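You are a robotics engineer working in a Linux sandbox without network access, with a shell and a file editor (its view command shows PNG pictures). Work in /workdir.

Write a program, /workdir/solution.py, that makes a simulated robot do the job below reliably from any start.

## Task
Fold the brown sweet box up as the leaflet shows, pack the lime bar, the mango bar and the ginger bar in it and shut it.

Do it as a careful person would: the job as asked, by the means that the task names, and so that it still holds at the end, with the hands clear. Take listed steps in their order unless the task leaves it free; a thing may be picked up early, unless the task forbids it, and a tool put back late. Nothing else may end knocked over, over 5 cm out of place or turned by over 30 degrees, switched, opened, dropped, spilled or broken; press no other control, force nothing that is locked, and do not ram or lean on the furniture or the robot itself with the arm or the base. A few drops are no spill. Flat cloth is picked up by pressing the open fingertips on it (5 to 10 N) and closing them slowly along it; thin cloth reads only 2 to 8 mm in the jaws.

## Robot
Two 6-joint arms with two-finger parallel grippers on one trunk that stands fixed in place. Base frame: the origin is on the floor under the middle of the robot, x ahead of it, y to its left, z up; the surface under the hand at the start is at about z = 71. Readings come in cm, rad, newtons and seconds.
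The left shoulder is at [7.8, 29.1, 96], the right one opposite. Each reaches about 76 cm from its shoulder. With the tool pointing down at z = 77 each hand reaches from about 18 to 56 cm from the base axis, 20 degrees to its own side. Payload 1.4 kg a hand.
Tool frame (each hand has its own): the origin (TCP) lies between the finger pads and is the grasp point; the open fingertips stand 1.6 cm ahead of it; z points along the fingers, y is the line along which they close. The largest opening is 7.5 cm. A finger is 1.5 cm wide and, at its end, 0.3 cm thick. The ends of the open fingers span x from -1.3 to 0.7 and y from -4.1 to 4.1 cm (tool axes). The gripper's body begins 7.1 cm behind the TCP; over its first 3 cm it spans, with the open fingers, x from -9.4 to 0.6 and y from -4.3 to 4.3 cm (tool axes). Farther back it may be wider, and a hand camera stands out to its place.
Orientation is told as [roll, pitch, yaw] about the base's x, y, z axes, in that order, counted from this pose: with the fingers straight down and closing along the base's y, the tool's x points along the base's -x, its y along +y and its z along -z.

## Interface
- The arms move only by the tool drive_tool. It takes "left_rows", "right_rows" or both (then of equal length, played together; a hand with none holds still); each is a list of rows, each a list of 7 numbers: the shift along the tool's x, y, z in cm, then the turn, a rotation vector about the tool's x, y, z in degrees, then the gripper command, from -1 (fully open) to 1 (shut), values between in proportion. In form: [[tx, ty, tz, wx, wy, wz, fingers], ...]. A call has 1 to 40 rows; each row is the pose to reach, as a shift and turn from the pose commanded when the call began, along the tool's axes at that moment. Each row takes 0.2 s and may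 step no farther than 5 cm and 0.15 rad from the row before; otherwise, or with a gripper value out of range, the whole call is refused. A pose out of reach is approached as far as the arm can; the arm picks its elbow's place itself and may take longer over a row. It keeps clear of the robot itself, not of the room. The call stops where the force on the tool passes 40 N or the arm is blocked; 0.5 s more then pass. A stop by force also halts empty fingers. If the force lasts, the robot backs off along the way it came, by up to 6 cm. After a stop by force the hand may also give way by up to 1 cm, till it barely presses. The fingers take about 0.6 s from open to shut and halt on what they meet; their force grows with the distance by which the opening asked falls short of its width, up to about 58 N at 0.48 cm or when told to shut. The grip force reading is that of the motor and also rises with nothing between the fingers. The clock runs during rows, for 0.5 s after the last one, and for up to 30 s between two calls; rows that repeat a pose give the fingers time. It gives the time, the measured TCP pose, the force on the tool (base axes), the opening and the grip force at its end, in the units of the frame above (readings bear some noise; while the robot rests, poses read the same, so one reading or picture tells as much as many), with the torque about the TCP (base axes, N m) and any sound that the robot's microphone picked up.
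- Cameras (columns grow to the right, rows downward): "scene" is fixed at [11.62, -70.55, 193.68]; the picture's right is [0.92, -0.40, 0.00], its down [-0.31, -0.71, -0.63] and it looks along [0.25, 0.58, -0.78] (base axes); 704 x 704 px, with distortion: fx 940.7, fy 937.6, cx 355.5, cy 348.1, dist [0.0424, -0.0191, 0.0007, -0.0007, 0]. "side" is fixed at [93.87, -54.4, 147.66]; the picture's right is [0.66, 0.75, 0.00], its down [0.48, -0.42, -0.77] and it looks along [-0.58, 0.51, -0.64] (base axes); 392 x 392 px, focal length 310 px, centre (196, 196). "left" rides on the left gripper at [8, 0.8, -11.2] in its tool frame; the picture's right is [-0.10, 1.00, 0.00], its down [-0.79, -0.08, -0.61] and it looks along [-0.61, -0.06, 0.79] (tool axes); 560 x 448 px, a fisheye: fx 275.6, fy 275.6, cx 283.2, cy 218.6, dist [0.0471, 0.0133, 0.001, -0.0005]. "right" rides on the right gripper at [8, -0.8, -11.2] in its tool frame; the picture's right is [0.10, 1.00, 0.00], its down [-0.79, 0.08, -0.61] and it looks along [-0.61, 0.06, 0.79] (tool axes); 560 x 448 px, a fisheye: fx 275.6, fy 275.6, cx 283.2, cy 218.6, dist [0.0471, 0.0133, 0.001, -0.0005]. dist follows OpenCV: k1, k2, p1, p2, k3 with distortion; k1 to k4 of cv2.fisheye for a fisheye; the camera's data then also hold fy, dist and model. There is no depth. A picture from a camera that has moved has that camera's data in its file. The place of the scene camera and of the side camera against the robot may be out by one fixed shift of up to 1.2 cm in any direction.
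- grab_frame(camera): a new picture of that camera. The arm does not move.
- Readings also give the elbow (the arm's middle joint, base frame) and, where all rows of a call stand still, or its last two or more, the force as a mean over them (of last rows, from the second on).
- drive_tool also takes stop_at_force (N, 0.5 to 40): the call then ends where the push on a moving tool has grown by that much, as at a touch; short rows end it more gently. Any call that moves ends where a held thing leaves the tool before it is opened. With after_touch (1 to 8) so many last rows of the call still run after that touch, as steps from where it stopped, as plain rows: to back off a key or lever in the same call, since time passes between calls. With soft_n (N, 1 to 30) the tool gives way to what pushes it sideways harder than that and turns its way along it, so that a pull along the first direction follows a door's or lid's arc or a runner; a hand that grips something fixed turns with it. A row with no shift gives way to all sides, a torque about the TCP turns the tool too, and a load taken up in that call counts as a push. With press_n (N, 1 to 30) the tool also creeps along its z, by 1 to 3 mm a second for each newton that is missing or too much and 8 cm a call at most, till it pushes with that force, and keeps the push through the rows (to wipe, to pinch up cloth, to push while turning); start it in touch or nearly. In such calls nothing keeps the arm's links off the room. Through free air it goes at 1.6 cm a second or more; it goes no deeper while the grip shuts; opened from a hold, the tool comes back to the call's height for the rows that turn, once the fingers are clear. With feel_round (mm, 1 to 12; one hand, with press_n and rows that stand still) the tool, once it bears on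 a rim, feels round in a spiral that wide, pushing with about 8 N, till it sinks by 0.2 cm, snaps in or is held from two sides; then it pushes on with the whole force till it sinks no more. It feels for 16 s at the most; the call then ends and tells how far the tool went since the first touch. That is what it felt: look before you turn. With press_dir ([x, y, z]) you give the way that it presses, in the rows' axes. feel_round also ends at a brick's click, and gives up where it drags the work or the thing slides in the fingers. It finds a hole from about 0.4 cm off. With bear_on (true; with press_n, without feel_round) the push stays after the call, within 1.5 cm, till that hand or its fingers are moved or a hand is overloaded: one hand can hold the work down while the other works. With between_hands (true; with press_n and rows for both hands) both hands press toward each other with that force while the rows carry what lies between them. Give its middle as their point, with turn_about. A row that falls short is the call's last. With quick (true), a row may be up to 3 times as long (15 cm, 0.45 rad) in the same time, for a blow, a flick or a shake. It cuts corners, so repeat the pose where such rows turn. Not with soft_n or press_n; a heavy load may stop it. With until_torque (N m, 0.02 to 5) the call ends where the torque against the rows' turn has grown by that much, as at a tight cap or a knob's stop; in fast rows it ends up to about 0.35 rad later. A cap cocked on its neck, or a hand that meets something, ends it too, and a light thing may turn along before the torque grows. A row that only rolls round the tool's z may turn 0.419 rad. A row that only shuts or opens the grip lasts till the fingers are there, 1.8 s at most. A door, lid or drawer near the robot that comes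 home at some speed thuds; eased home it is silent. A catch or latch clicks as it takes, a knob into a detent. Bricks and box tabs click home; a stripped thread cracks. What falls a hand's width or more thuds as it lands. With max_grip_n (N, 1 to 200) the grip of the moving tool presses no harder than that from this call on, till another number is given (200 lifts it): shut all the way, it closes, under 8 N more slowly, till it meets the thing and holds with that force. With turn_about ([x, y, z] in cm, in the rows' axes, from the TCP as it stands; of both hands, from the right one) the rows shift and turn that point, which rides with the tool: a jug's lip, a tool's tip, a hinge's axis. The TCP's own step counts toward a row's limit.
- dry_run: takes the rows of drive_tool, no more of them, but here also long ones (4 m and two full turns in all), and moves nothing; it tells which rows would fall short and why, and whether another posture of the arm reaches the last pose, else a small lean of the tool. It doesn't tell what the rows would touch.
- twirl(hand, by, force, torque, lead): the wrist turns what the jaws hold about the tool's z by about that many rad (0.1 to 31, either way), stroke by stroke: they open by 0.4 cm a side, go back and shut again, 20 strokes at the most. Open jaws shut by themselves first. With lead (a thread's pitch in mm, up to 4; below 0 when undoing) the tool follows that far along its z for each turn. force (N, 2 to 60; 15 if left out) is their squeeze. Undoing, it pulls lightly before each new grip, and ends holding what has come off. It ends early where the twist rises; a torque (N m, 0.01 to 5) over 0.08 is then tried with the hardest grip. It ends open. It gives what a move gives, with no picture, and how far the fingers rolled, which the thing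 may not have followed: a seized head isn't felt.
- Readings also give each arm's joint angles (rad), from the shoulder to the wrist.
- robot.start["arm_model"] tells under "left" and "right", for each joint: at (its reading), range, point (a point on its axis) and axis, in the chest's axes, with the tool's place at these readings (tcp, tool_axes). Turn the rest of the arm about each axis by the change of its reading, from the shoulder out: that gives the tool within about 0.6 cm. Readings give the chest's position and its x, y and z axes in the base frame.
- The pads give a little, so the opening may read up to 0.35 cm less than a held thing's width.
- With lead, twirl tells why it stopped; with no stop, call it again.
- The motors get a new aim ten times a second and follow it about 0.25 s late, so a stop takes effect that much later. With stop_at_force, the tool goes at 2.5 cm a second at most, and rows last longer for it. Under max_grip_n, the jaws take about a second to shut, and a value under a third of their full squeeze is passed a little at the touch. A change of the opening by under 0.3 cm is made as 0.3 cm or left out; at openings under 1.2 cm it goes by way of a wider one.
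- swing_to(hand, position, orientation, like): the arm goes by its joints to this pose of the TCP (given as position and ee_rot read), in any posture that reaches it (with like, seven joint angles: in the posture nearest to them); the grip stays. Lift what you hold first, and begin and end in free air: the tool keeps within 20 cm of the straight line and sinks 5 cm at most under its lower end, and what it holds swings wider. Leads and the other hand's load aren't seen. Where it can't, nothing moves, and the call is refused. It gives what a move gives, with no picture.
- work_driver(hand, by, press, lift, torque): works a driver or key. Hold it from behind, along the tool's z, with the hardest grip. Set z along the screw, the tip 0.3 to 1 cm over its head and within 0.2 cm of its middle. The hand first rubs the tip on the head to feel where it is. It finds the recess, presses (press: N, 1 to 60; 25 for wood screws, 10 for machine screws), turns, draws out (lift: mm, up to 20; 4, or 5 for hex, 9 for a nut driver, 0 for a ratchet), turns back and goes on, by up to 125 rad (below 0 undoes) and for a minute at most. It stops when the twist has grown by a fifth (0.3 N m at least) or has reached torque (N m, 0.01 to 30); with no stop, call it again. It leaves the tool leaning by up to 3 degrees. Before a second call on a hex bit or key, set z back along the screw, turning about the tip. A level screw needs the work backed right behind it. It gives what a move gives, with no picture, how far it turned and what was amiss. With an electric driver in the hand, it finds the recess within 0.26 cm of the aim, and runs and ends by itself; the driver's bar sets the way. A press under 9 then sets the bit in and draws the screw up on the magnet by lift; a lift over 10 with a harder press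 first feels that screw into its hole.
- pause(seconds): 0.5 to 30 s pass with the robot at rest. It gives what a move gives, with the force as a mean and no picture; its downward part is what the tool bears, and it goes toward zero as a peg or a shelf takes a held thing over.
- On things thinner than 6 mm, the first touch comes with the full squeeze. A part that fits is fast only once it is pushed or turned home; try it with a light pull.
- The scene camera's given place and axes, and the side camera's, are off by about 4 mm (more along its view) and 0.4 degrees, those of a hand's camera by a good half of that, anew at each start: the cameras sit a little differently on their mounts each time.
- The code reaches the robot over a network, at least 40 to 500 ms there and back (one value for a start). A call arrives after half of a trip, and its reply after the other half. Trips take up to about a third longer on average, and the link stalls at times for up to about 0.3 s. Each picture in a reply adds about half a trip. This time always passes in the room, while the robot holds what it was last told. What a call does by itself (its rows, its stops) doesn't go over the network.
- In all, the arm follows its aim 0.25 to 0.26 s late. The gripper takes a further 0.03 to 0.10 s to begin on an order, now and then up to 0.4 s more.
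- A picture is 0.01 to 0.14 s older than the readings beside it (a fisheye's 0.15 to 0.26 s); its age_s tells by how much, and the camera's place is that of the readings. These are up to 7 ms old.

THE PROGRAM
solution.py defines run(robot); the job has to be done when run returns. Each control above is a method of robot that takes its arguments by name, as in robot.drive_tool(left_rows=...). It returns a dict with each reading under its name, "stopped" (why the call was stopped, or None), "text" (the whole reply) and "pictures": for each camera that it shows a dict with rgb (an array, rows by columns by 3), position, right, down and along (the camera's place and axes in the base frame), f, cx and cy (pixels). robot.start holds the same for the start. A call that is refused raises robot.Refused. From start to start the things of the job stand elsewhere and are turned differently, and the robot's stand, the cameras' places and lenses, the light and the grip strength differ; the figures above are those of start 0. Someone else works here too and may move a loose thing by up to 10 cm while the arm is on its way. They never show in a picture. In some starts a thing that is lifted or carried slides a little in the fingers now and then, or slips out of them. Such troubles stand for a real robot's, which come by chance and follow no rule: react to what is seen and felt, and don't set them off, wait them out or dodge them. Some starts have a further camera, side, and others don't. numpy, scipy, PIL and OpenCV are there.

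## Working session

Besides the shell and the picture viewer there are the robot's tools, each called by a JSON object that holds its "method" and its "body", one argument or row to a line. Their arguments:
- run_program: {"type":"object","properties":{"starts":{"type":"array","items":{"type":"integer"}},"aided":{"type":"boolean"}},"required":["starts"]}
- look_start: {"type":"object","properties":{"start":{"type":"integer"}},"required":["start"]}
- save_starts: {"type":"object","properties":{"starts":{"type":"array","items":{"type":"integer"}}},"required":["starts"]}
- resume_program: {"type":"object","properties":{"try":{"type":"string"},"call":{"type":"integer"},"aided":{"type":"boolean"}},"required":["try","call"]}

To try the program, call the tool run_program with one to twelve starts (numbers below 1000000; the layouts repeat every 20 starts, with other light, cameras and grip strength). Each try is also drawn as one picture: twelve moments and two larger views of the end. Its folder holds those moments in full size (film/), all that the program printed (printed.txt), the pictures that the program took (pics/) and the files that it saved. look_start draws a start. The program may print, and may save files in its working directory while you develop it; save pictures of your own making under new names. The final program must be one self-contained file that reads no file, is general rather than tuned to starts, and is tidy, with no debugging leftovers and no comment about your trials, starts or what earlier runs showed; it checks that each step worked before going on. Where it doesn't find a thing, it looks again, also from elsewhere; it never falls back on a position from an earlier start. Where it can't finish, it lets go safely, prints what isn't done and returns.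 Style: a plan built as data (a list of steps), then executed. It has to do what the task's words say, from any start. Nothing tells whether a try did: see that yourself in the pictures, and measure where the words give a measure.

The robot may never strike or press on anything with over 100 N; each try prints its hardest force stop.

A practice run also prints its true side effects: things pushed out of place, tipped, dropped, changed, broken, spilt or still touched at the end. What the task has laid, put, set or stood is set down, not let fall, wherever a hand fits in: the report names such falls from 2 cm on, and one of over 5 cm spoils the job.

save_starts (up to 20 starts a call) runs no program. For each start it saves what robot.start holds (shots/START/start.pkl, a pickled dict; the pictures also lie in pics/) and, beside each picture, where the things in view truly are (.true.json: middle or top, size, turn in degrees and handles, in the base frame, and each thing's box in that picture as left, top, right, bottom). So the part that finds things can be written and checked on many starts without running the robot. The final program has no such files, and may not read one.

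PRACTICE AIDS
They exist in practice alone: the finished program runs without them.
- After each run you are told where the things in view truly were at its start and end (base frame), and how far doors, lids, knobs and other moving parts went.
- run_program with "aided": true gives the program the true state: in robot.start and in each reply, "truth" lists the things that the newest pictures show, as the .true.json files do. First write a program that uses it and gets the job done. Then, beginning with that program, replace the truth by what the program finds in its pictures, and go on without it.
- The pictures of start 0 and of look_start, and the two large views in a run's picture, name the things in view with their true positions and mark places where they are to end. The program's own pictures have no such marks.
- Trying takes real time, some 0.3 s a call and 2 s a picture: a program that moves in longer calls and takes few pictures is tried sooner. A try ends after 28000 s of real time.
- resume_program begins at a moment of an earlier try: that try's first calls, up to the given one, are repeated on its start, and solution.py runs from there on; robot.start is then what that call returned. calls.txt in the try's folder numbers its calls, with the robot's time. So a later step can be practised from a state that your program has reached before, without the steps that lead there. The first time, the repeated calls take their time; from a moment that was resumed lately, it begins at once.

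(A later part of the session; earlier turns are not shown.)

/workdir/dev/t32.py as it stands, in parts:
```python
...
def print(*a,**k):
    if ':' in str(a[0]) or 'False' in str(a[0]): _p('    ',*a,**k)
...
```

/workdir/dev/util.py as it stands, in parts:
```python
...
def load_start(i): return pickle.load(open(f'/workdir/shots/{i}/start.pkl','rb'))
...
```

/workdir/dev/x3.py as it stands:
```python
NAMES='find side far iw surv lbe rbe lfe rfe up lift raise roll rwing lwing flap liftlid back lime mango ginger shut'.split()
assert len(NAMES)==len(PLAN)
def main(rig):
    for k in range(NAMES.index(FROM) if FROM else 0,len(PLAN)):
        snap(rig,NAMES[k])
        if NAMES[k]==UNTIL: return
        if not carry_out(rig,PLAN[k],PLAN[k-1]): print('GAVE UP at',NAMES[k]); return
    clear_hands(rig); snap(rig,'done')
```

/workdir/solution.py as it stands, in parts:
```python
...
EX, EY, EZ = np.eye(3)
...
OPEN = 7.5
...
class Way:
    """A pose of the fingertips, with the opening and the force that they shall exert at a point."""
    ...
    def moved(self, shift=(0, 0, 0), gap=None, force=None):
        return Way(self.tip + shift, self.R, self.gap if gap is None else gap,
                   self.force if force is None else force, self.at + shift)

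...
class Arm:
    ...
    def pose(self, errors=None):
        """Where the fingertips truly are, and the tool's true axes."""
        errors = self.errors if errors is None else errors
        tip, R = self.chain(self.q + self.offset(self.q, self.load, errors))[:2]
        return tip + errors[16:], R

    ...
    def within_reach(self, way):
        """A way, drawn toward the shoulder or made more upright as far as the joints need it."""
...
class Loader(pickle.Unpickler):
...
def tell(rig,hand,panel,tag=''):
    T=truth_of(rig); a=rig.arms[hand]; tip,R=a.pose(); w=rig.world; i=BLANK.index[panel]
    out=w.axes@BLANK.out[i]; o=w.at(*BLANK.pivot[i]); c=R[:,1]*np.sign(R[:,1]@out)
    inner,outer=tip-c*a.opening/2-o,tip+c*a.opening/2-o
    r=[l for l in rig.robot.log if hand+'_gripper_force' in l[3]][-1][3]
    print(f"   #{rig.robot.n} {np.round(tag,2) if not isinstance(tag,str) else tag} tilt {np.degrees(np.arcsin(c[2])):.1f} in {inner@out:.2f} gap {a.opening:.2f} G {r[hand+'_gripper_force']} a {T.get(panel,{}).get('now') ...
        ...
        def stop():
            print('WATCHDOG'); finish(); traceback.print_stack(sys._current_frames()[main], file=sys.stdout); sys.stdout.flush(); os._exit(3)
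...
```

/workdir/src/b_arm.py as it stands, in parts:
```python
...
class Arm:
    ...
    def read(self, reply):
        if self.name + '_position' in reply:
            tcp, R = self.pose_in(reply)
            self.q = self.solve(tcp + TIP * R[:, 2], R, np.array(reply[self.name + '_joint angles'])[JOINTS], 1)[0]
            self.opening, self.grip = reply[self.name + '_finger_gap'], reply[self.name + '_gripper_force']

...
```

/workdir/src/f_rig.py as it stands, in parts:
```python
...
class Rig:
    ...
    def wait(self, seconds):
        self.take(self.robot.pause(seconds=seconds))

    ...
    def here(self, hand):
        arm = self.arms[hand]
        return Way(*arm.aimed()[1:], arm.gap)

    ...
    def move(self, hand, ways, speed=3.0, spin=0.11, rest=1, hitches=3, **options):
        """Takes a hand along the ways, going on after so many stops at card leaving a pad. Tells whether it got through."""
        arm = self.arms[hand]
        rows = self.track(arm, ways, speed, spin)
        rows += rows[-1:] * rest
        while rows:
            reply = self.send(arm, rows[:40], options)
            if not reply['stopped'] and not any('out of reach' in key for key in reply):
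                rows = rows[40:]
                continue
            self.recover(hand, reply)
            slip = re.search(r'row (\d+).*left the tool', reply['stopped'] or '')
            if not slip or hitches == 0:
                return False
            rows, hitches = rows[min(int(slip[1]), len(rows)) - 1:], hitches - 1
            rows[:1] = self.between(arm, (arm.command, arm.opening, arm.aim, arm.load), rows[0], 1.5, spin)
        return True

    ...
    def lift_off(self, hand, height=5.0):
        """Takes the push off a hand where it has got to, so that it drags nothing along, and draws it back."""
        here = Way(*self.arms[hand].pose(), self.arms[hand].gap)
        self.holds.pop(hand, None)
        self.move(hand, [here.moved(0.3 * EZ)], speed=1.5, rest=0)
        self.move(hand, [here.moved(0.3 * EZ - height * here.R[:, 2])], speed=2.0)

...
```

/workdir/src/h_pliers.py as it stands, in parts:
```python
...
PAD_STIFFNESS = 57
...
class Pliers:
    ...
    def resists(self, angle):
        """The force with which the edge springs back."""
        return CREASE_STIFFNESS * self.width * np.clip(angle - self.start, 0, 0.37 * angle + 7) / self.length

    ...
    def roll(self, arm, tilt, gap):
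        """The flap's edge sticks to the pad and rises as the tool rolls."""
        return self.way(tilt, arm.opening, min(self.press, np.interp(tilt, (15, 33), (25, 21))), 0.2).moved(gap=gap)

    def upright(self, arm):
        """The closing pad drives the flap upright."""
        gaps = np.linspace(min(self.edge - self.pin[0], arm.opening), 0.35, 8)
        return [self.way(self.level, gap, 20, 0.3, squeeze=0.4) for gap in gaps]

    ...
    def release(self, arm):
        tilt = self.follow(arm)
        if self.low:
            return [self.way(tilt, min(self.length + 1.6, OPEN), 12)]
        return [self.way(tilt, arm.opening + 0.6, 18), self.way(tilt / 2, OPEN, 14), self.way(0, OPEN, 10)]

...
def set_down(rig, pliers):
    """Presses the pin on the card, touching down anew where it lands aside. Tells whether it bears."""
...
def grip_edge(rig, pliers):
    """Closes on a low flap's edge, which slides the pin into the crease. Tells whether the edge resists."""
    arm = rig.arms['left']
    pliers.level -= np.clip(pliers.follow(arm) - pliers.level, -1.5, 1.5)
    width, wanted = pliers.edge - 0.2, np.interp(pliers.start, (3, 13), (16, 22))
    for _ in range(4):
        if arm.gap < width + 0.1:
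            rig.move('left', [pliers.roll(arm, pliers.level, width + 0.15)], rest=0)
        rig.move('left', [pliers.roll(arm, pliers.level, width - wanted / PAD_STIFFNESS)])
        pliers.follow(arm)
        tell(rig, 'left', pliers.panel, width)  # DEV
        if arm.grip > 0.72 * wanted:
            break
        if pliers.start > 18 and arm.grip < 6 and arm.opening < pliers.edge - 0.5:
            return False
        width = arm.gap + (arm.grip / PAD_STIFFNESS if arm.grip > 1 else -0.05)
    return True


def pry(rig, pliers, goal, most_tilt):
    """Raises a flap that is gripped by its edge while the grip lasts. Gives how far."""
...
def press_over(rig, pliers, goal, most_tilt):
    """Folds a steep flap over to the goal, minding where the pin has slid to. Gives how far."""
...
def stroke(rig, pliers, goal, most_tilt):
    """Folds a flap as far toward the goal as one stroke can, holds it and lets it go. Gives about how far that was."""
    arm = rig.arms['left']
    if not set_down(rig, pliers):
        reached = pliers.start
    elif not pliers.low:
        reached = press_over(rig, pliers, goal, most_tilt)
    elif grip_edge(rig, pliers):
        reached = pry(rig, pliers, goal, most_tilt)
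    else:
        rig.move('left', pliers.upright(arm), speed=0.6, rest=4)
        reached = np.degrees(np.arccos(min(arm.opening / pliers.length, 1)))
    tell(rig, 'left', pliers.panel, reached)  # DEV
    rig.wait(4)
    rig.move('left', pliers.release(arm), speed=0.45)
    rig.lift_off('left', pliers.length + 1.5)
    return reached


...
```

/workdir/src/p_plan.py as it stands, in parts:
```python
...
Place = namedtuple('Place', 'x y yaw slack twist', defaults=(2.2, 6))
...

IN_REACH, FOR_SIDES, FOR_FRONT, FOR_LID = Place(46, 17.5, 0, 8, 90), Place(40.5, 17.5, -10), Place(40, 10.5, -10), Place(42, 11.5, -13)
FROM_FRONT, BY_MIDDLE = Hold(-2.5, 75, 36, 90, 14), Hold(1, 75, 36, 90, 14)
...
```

```bash
cd /workdir && cat > dev/st.sh <<'EOF'
#!/bin/bash
# st.sh RUNDIR [from step] [to step] : compact stroke log
python3 - "$@" <<'EOP'
import sys,re
L=open(f'/workdir/runs/{sys.argv[1]}/out.txt').read().splitlines()
a=sys.argv[2] if len(sys.argv)>2 else None; b=sys.argv[3] if len(sys.argv)>3 else None; on=a is None; o=''
for l in L:
    if l.startswith('=='):
        n=l.split()[1]
        if n==a: on=True
        elif on and a and (b is None or n==b): break
        if on: o+='\n'+l+'\n'
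        continue
    if not on: continue
    l=l.strip()
    m=re.match(r'#(\d+) ([\d.-]+) tilt ([\d.-]+) in ([\d.-]+) gap ([\d.]+) G ([\d.]+) a (\S+)',l)
    if m: o+=f' [{float(m[2]):.3g} t{float(m[3]):.0f} i{float(m[4]):.1f} g{float(m[5]):.1f} G{float(m[6]):.0f} a{m[7].split(".")[0]}]'; continue
    m=re.match(r'touch (\S+) (\S+)',l)
    if m: o+=f' T{float(m[1]):.1f}/{float(m[2]):.1f}'; continue
    m=re.match(r'#(\d+) ([lr]) (.*?)([\d.]+)/(\d+) box (\S+ \S+ \S+)( err\([^)]*\))?(.*)',l)
    if m:
        if m[3] or m[8]: o+=f' #{m[1]}{m[2]} {m[3]}({m[6]}){m[8]}\n'
        else: o+=f' {m[2]}.'
        continue
    l=re.sub(r' z \[[^]]*\]| dq \[[^]]*\]|\'|stopped in |the ','',l); l=re.sub(r'\s+',' ',l).replace('[ ','[')
    l=re.sub(r'row \d+ \((\w)\w+ hand\): held thing left tool',r'\1-left',l).replace('force on tool passed its limit at 40 N (readings are from after stop)','40N')
    o+=' '+l[:110]+('\n' if 'true' in l else '')
print(o)
EOP
EOF
chmod +x dev/st.sh; for s in 0 2 19 9; do echo "--- $s"; dev/st.sh 071_start$s side; done
```

```text
--- 0

== side @6 t=10.4
 l. T0.0/-0.0 [4.53 t-3 i0.2 g4.6 G20 a0] [31.1 t28 i0.3 g4.4 G11 a31] #26l (48.3 15.4 12) ls 11/13
 l. T-0.1/-0.1 [4.47 t-3 i-0.1 g4.4 G33 a13] [41.2 t28 i-0.0 g4.3 G10 a44] #45l (48.4 15.3 11) ls 21/22
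 l. T-0.2/-0.2 [4.27 t-2 i-0.1 g4.1 G25 a22] [50.7 t28 i-0.1 g4.1 G9 a53] #64l (48.6 15.3 11) ls 28~2/28
 l. l. T-0.1/-0.0 [4.04 t-3 i0.0 g3.8 G22 a29] [52.1 t22 i0.0 g3.8 G6 a54] l. l. T0.2/-0.1 [4 t-2 i0.0 g3.7 G23 a31] [53.2 t23 i-0.0 g3.7 G5 a57] l. l. T-0.1/0.0 [3.95 t-3 i0.0 g3.7 G20 a32] #113 STOP l-left [54.5 t22 i-0.4 g3.7 G6 a57] #124l (48.9 15.1 10) ls 31~4/32
 #126l (48.9 15.0 10) ls 36~3/32
 #129l (48.9 15.0 10) ls 32/32
 T-0.4/-0.1 [3.88 t-4 i0.1 g3.6 G18 a33] #136 STOP l-left [59.3 t23 i-1.1 g3.5 G10 a59] #147l (50.1 15.0 11) ls 32~4/32
 l. l. T-0.0/-0.1 [3.83 t-3 i-0.0 g3.5 G20 a34] [60.4 t25 i-0.1 g3.5 G8 a63] #168l (50.3 14.9 10) ls 35~5/33
 #170l (50.3 14.9 10) ls 33~40/33
 l. T-0.1/-0.0 #177 STOP l-left [3.83 t-3 i-0.3 g3.5 G0 a39] [87.5 t-2 i-0.3 g0.2 G36 a86] #187l (51.3 15.0 11) ls 49/49
 l. [78 t1 i-3.0 g4.6 G0 a67] [105 t21 i-2.8 g3.4 G0 a99] [121 t20 i-2.8 g2.5 G4 a113] [134 t20 i-2.8 g2.3 G4 a124] [141 t20 i-2.8 g2.1 G5 a134] [141 t20 i-2.8 g2.1 G5 a134] #204l (51.3 15.0 11) ls 81/79
 Traceback (most recent call last): File "solution.py", line 2203, in run try: main(rig) ~~~~^^^^^ File "solution.py", line 2220, in main snap(rig,NAMES[k]) ~~~~^^^^^^^^^^^^^^ File "solution.py", line 2168, in snap SNAPS[rob.n] = (name, pickle.dumps(rig.__dict__), [r[time_s], *r[left_position], *r[right_position]]); rig.rob ~~~~~~~~~~~~^^^^^^^^^^^^^^ _pickle.PicklingError: Cant pickle <class <run_path>.Place>: import of module <run_path> failed
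--- 2

== side @6 t=9.1
 l. T-0.2/-0.2 [4.53 t-3 i0.5 g4.4 G6 a0] [4.35 t-4 i0.5 g4.3 G13 a0] [34.7 t31 i0.7 g4.3 G11 a33] #28l (47.5 19.4 3) ls 17~2/14
 l. T-0.1/-0.0 [4.42 t-3 i0.2 g4.2 G24 a15] [32.1 t16 i0.4 g4.2 G5 a34] #45l (47.7 19.4 2) ls 17~2/15
 l. T-0.1/-0.1 [4.41 t-3 i0.2 g4.2 G8 a16] [4.17 t-2 i0.2 g4.3 G25 a10] [47.8 t31 i0.4 g4.3 G22 a43] #67l (47.9 19.4 2) ls 25~3/22
 #70l (47.9 19.4 1) ls 21/22
 T0.0/0.1 [4.27 t-3 i0.4 g4.0 G18 a22] [38.9 t16 i0.5 g4.0 G5 a42] l. l. T-0.3/-0.4 T0.1/0.3 T-0.1/-0.2 [4.27 t-3 i0.1 g4.1 G12 a21] [4.1 t-2 i0.1 g4.1 G20 a23] [54 t31 i0.4 g4.0 G15 a57] #108l (48.3 19.4 1) ls 31~4/30
 #110l (48.3 19.4 1) ls 34~7/30
 #113l (48.3 19.4 1) ls 28/30
 T-0.1/0.1 [4.03 t-3 i0.4 g3.8 G13 a30] #118 STOP row 1 (left hand): 40N [3.87 t-3 i0.2 g3.8 G12 a30] [3.7 t-2 i0.2 g3.7 G20 a32] [61.6 t31 i0.4 g3.6 G16 a66] #135l (48.4 19.4 -0) ls 34~5/37
 #137l (48.4 19.4 -0) ls 40~3/37
 #140l (48.4 19.4 -0) ls 37/37
 T-0.1/-0.0 [3.68 t-4 i0.3 g3.4 G4 a40] [87.3 t-3 i0.0 g0.2 G31 a85] #152l (49.2 19.6 -0) ls 46~3/48
 l. [78 t1 i-2.8 g4.6 G0 a70] [105 t25 i-2.5 g3.3 G0 a105] [121 t24 i-2.4 g2.2 G4 a134] [134 t24 i-2.3 g2.0 G5 a136] [141 t24 i-2.2 g1.8 G6 a138] [141 t24 i-2.2 g1.8 G6 a138] #169l (49.1 19.7 -1) ls 85/82
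 Traceback (most recent call last): File "solution.py", line 2203, in run try: main(rig) ~~~~^^^^^ File "solution.py", line 2220, in main snap(rig,NAMES[k]) ~~~~^^^^^^^^^^^^^^ File "solution.py", line 2168, in snap SNAPS[rob.n] = (name, pickle.dumps(rig.__dict__), [r[time_s], *r[left_position], *r[right_position]]); rig.rob ~~~~~~~~~~~~^^^^^^^^^^^^^^ _pickle.PicklingError: Cant pickle <class <run_path>.Place>: import of module <run_path> failed
--- 19

== side @6 t=9.3
 l. T0.1/0.1 [4.53 t-3 i0.3 g4.6 G18 a-0] [25.2 t22 i0.5 g4.4 G12 a25] #22 left hand out of reach, approached as far as arm can=row 6 (row 6: joint 4 at its end (1 is at shoulder);  #26l (53.3 15.4 13) ls 8/9
 l. T-0.1/0.1 [4.51 t-3 i0.0 g4.5 G14 a9] [32 t22 i0.2 g4.4 G9 a35] #42 left hand out of reach, approached as far as arm can=row 6 (row 6: joint 4 at its end (1 is at shoulder);  #46l (53.3 15.4 12) ls 16/16
 l. T-0.6/-0.1 [4.39 t-4 i0.2 g4.2 G26 a16] [40.1 t22 i0.3 g4.2 G10 a41] #66l (53.4 15.4 12) ls 20/20
 l. T0.0/-0.1 [4.29 t-2 i-0.0 g4.0 G22 a22] [38.4 t17 i0.1 g4.0 G5 a41] l. l. T0.2/0.1 [4.28 t-2 i0.1 g4.0 G24 a22] [44.2 t22 i0.2 g4.0 G15 a46] #98 left hand out of reach, approached as far as arm can=row 6 (row 6: joint 4 at its end (1 is at shoulder);  #103l (53.7 15.4 12) ls 24/24
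 l. l. l. T0.1/0.0 #124 STOP row 2 (left hand): 40N [4.2 t-4 i0.0 g3.8 G0 a24] [43.7 t-4 i-2.1 g3.4 G29 a25] #133l WIDE (49.3 17.2 6)
 l. T-0.1/-0.1 [4.34 t-4 i0.0 g4.1 G23 a19] [51.5 t31 i0.2 g4.1 G10 a54] #150 left hand out of reach, approached as far as arm can=row 5 (row 5: joint 4 at its end (1 is at shoulder); #154l (49.5 17.1 6) ls 28~2/29
 l. T0.2/-0.1 [4.04 t-3 i-0.1 g3.7 G9 a34] [3.82 t-3 i-0.4 g3.4 G0 a42] [87.2 t-2 i-0.6 g0.2 G32 a87] #171l (50.7 17.4 6) ls 47~3/49
 l. [78 t-0 i-3.5 g4.5 G0 a76] [105 t25 i-3.2 g3.9 G0 a104] [121 t25 i-3.1 g2.8 G0 a126] [134 t25 i-3.1 g2.5 G3 a134] [141 t25 i-3.0 g2.4 G7 a137] [141 t25 i-3.0 g2.4 G7 a137] #188l (50.7 17.4 5) ls 83/81
 Traceback (most recent call last): File "solution.py", line 2203, in run try: main(rig) ~~~~^^^^^ File "solution.py", line 2220, in main snap(rig,NAMES[k]) ~~~~^^^^^^^^^^^^^^ File "solution.py", line 2168, in snap SNAPS[rob.n] = (name, pickle.dumps(rig.__dict__), [r[time_s], *r[left_position], *r[right_position]]); rig.rob ~~~~~~~~~~~~^^^^^^^^^^^^^^ _pickle.PicklingError: Cant pickle <class <run_path>.Place>: import of module <run_path> failed
--- 9

== side @6 t=11.1
 l. T0.1/0.1 [4.53 t-3 i0.5 g4.4 G6 a-0] [4.35 t-3 i0.6 g4.4 G14 a0] [31.3 t28 i0.8 g4.3 G11 a31] #28l (47.2 17.2 -23) ls 9/12
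 l. T-0.2/-0.3 T0.1/0.3 T-0.2/-0.2 [4.49 t-2 i-0.1 g4.5 G20 a12] [39.3 t29 i0.3 g4.3 G14 a43] #49l (47.3 17.3 -25) ls 20/21
 l. T-0.0/0.1 [4.3 t-3 i0.3 g4.0 G18 a22] [37.9 t16 i0.4 g4.0 G5 a41] l. l. T-0.1/0.0 [4.29 t-3 i0.2 g4.2 G13 a21] [4.13 t-2 i0.2 g4.1 G20 a22] [50.2 t28 i0.3 g4.0 G16 a52] #88l (47.6 17.2 -26) ls 26~2/28
 l. T-0.1/-0.1 [4.1 t-3 i0.1 g3.9 G20 a28] #100 STOP l-left [56.6 t28 i-0.0 g3.8 G6 a60] #109l (48.1 17.1 -27) ls 33~5/32
 #111l (48.1 17.1 -27) ls 34~5/32
 #114l (48.1 17.1 -27) ls 31/32
 T-0.1/-0.0 [3.94 t-3 i0.3 g3.6 G13 a34] [3.78 t-3 i0.4 g3.5 G10 a35] #122 STOP l-left [3.57 t-4 i0.1 g3.2 G2 a43] [87.3 t-3 i0.0 g0.2 G31 a86] #132l (48.9 16.8 -27) ls 46~3/49
 l. [78 t1 i-2.9 g4.5 G0 a72] [105 t21 i-2.6 g3.2 G0 a105] [121 t20 i-2.5 g2.4 G4 a132] [134 t20 i-2.5 g2.2 G6 a135] [141 t20 i-2.5 g2.2 G6 a136] [141 t20 i-2.5 g2.2 G6 a136] #149l (49.0 16.9 -27) ls 83/81
 Traceback (most recent call last): File "solution.py", line 2203, in run try: main(rig) ~~~~^^^^^ File "solution.py", line 2220, in main snap(rig,NAMES[k]) ~~~~^^^^^^^^^^^^^^ File "solution.py", line 2168, in snap SNAPS[rob.n] = (name, pickle.dumps(rig.__dict__), [r[time_s], *r[left_position], *r[right_position]]); rig.rob ~~~~~~~~~~~~^^^^^^^^^^^^^^ _pickle.PicklingError: Cant pickle <class <run_path>.Place>: import of module <run_path> failed
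```

```bash
cd /workdir && cat dev/lg.py; ls runs/071_start2; grep -n "" runs/071_start2/calls.txt | sed -n 114,120p | cut -c1-200
```

```text
exec(open('/workdir/dev/lib.py').read())
d=load_run(sys.argv[1]); a,b=int(sys.argv[2]),int(sys.argv[3]); h=sys.argv[4] if len(sys.argv)>4 else 'left'
for n,name,k,r in d['log']:
    if a<=n<=b and h+'_position' in r: print(n,name[:5],len(k.get(h+'_rows',[])),'t',r['time_s'],r[h+'_position'],'F',r[h+'_wrist_force'],'T',r[h+'_torque'],r[h+'_finger_gap'],r[h+'_gripper_force'])
calls.txt
dev.pkl
film
film.png
out.txt
pics
printed.txt
solution.py
114:114 211.6 s drive_tool
115:115 213.2 s drive_tool
116:116 216.1 s drive_tool
117:117 217.2 s drive_tool
118:118 218.3 s drive_tool
119:119 219.7 s drive_tool
120:120 220.7 s drive_tool
```

```bash
cd /workdir && python3 - <<'EOF'
def sub(f,a,b):
    s=open(f).read(); assert s.count(a)==1,(f,a,s.count(a)); open(f,'w').write(s.replace(a,b))
sub('src/p_plan.py','Place(46, 17.5, 0, 8, 90)','Place(45.2, 17.5, 0, 2.8, 90)')
sub('src/f_rig.py',"self.move(hand, [here.moved(0.3 * EZ - height * here.R[:, 2])], speed=2.0)","self.move(hand, [self.arms[hand].within_reach(here.moved(0.3 * EZ - height * here.R[:, 2]))], speed=2.0)")
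sub('src/h_pliers.py','''which slides the pin into the crease. Tells whether the edge resists."""''','''which slides the pin into the crease. Tells what the edge does, or None after a stop."""''')
sub('src/h_pliers.py','''        if arm.gap < width + 0.1:
            rig.move('left', [pliers.roll(arm, pliers.level, width + 0.15)], rest=0)
        rig.move('left', [pliers.roll(arm, pliers.level, width - wanted / PAD_STIFFNESS)])
''','''        if arm.gap < width + 0.1 and not rig.move('left', [pliers.roll(arm, pliers.level, width + 0.15)], rest=0):
            return None
        if not rig.move('left', [pliers.roll(arm, pliers.level, width - wanted / PAD_STIFFNESS)]):
            return None
''')
sub('src/h_pliers.py','''            return False
        width = arm.gap + (arm.grip / PAD_STIFFNESS if arm.grip > 1 else -0.05)
    return True
''','''            return 'yields'
        width = arm.gap + (arm.grip / PAD_STIFFNESS if arm.grip > 1 else -0.05)
    return 'resists'
''')
sub('src/h_pliers.py','''    if not set_down(rig, pliers):
        reached = pliers.start
    elif not pliers.low:
        reached = press_over(rig, pliers, goal, most_tilt)
    elif grip_edge(rig, pliers):
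        reached = pry(rig, pliers, goal, most_tilt)
    else:
        rig.move('left', pliers.upright(arm), speed=0.6, rest=4)
        reached = np.degrees(np.arccos(min(arm.opening / pliers.length, 1)))
    tell(rig, 'left', pliers.panel, reached)  # DEV
    rig.wait(4)
    rig.move('left', pliers.release(arm), speed=0.45)
''','''    edge = set_down(rig, pliers) and (grip_edge(rig, pliers) if pliers.low else 'steep')
    if edge == 'steep':
        reached = press_over(rig, pliers, goal, most_tilt)
    elif edge == 'resists':
        reached = pry(rig, pliers, goal, most_tilt)
    elif edge == 'yields':
        rig.move('left', pliers.upright(arm), speed=0.6, rest=4)
        reached = np.degrees(np.arccos(min(arm.opening / pliers.length, 1)))
    else:
        reached = pliers.start
        rig.move('left', [Way(*arm.pose(), min(arm.opening + 1.5, OPEN))], rest=2)
    tell(rig, 'left', pliers.panel, reached)  # DEV
    if edge:
        rig.wait(4)
        rig.move('left', pliers.release(arm), speed=0.45)
''')
EOF
timeout 900 python3 dev/t31.py 2>&1 | grep -v "^20" | cut -c1-60 | tail -24 | paste - - ; LIMIT=3400 dev/mk.py dev/x3.py; python3 - <<'EOF'
# smoke test of the harness' snapshot
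import runpy,sys,os
sys.path.insert(0,'/workdir/dev'); from util import load_start
os.chdir('/tmp'); g=runpy.run_path('/workdir/solution.py')
class R:
    class Refused(Exception): pass
    start=load_start(1)
    def pause(s,seconds): return dict(s.start)
rig=g['begin'](R()); rig.place=g['FOR_LID']; g['snap'](rig,'x'); print('ok')
EOF
```

```text
fold the left side up True 130s box [45.2 17.5] -6	fold the right side up True 130s box [40.5 17.5] -10
start the crease of the inner wall True 39s box [40.5 17.5] 	look with the right hand True 11s box [40.5 17.5] -10
fold the left back ear in True 31s box [40.5 17.5] -10	fold the right back ear in True 19s box [40.5 17.5] -10
fold the left front ear in True 48s box [40.5 17.5] -10	fold the right front ear in True 21s box [40.5 17.5] -10
crease the inner wall True 20s box [40.5 17.5] -10	crease the front wall True 25s box [40.5 17.5] -10
fold the front wall up True 22s box [40.5 17.5] -10	roll the front wall into its slots True 125s box [40.  10.5]
fold the right wing in True 116s box [40.  10.5] -10	fold the left wing in True 130s box [42.  11.5] -13
fold the flap of the lid in True 108s box [42.  11.5] -13	crease the back wall True 43s box [42.  11.5] -13
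fold the back wall up True 27s box [42.  11.5] -13	pack the lime bar True 35s box [42.  11.5] -13
pack the mango bar True 24s box [42.  11.5] -13	pack the ginger bar True 25s box [42.  11.5] -13
shut the box True 78s box [42.  11.5] -13	450 1211.199999999999
   #1  arm_model={'left': {'at': [0.36408, 0.36198, 0.0, 1.54462, 1.22819, 1.56155, 0.36442], 'range': [[-2
== x @1 t=0.0
ok
```

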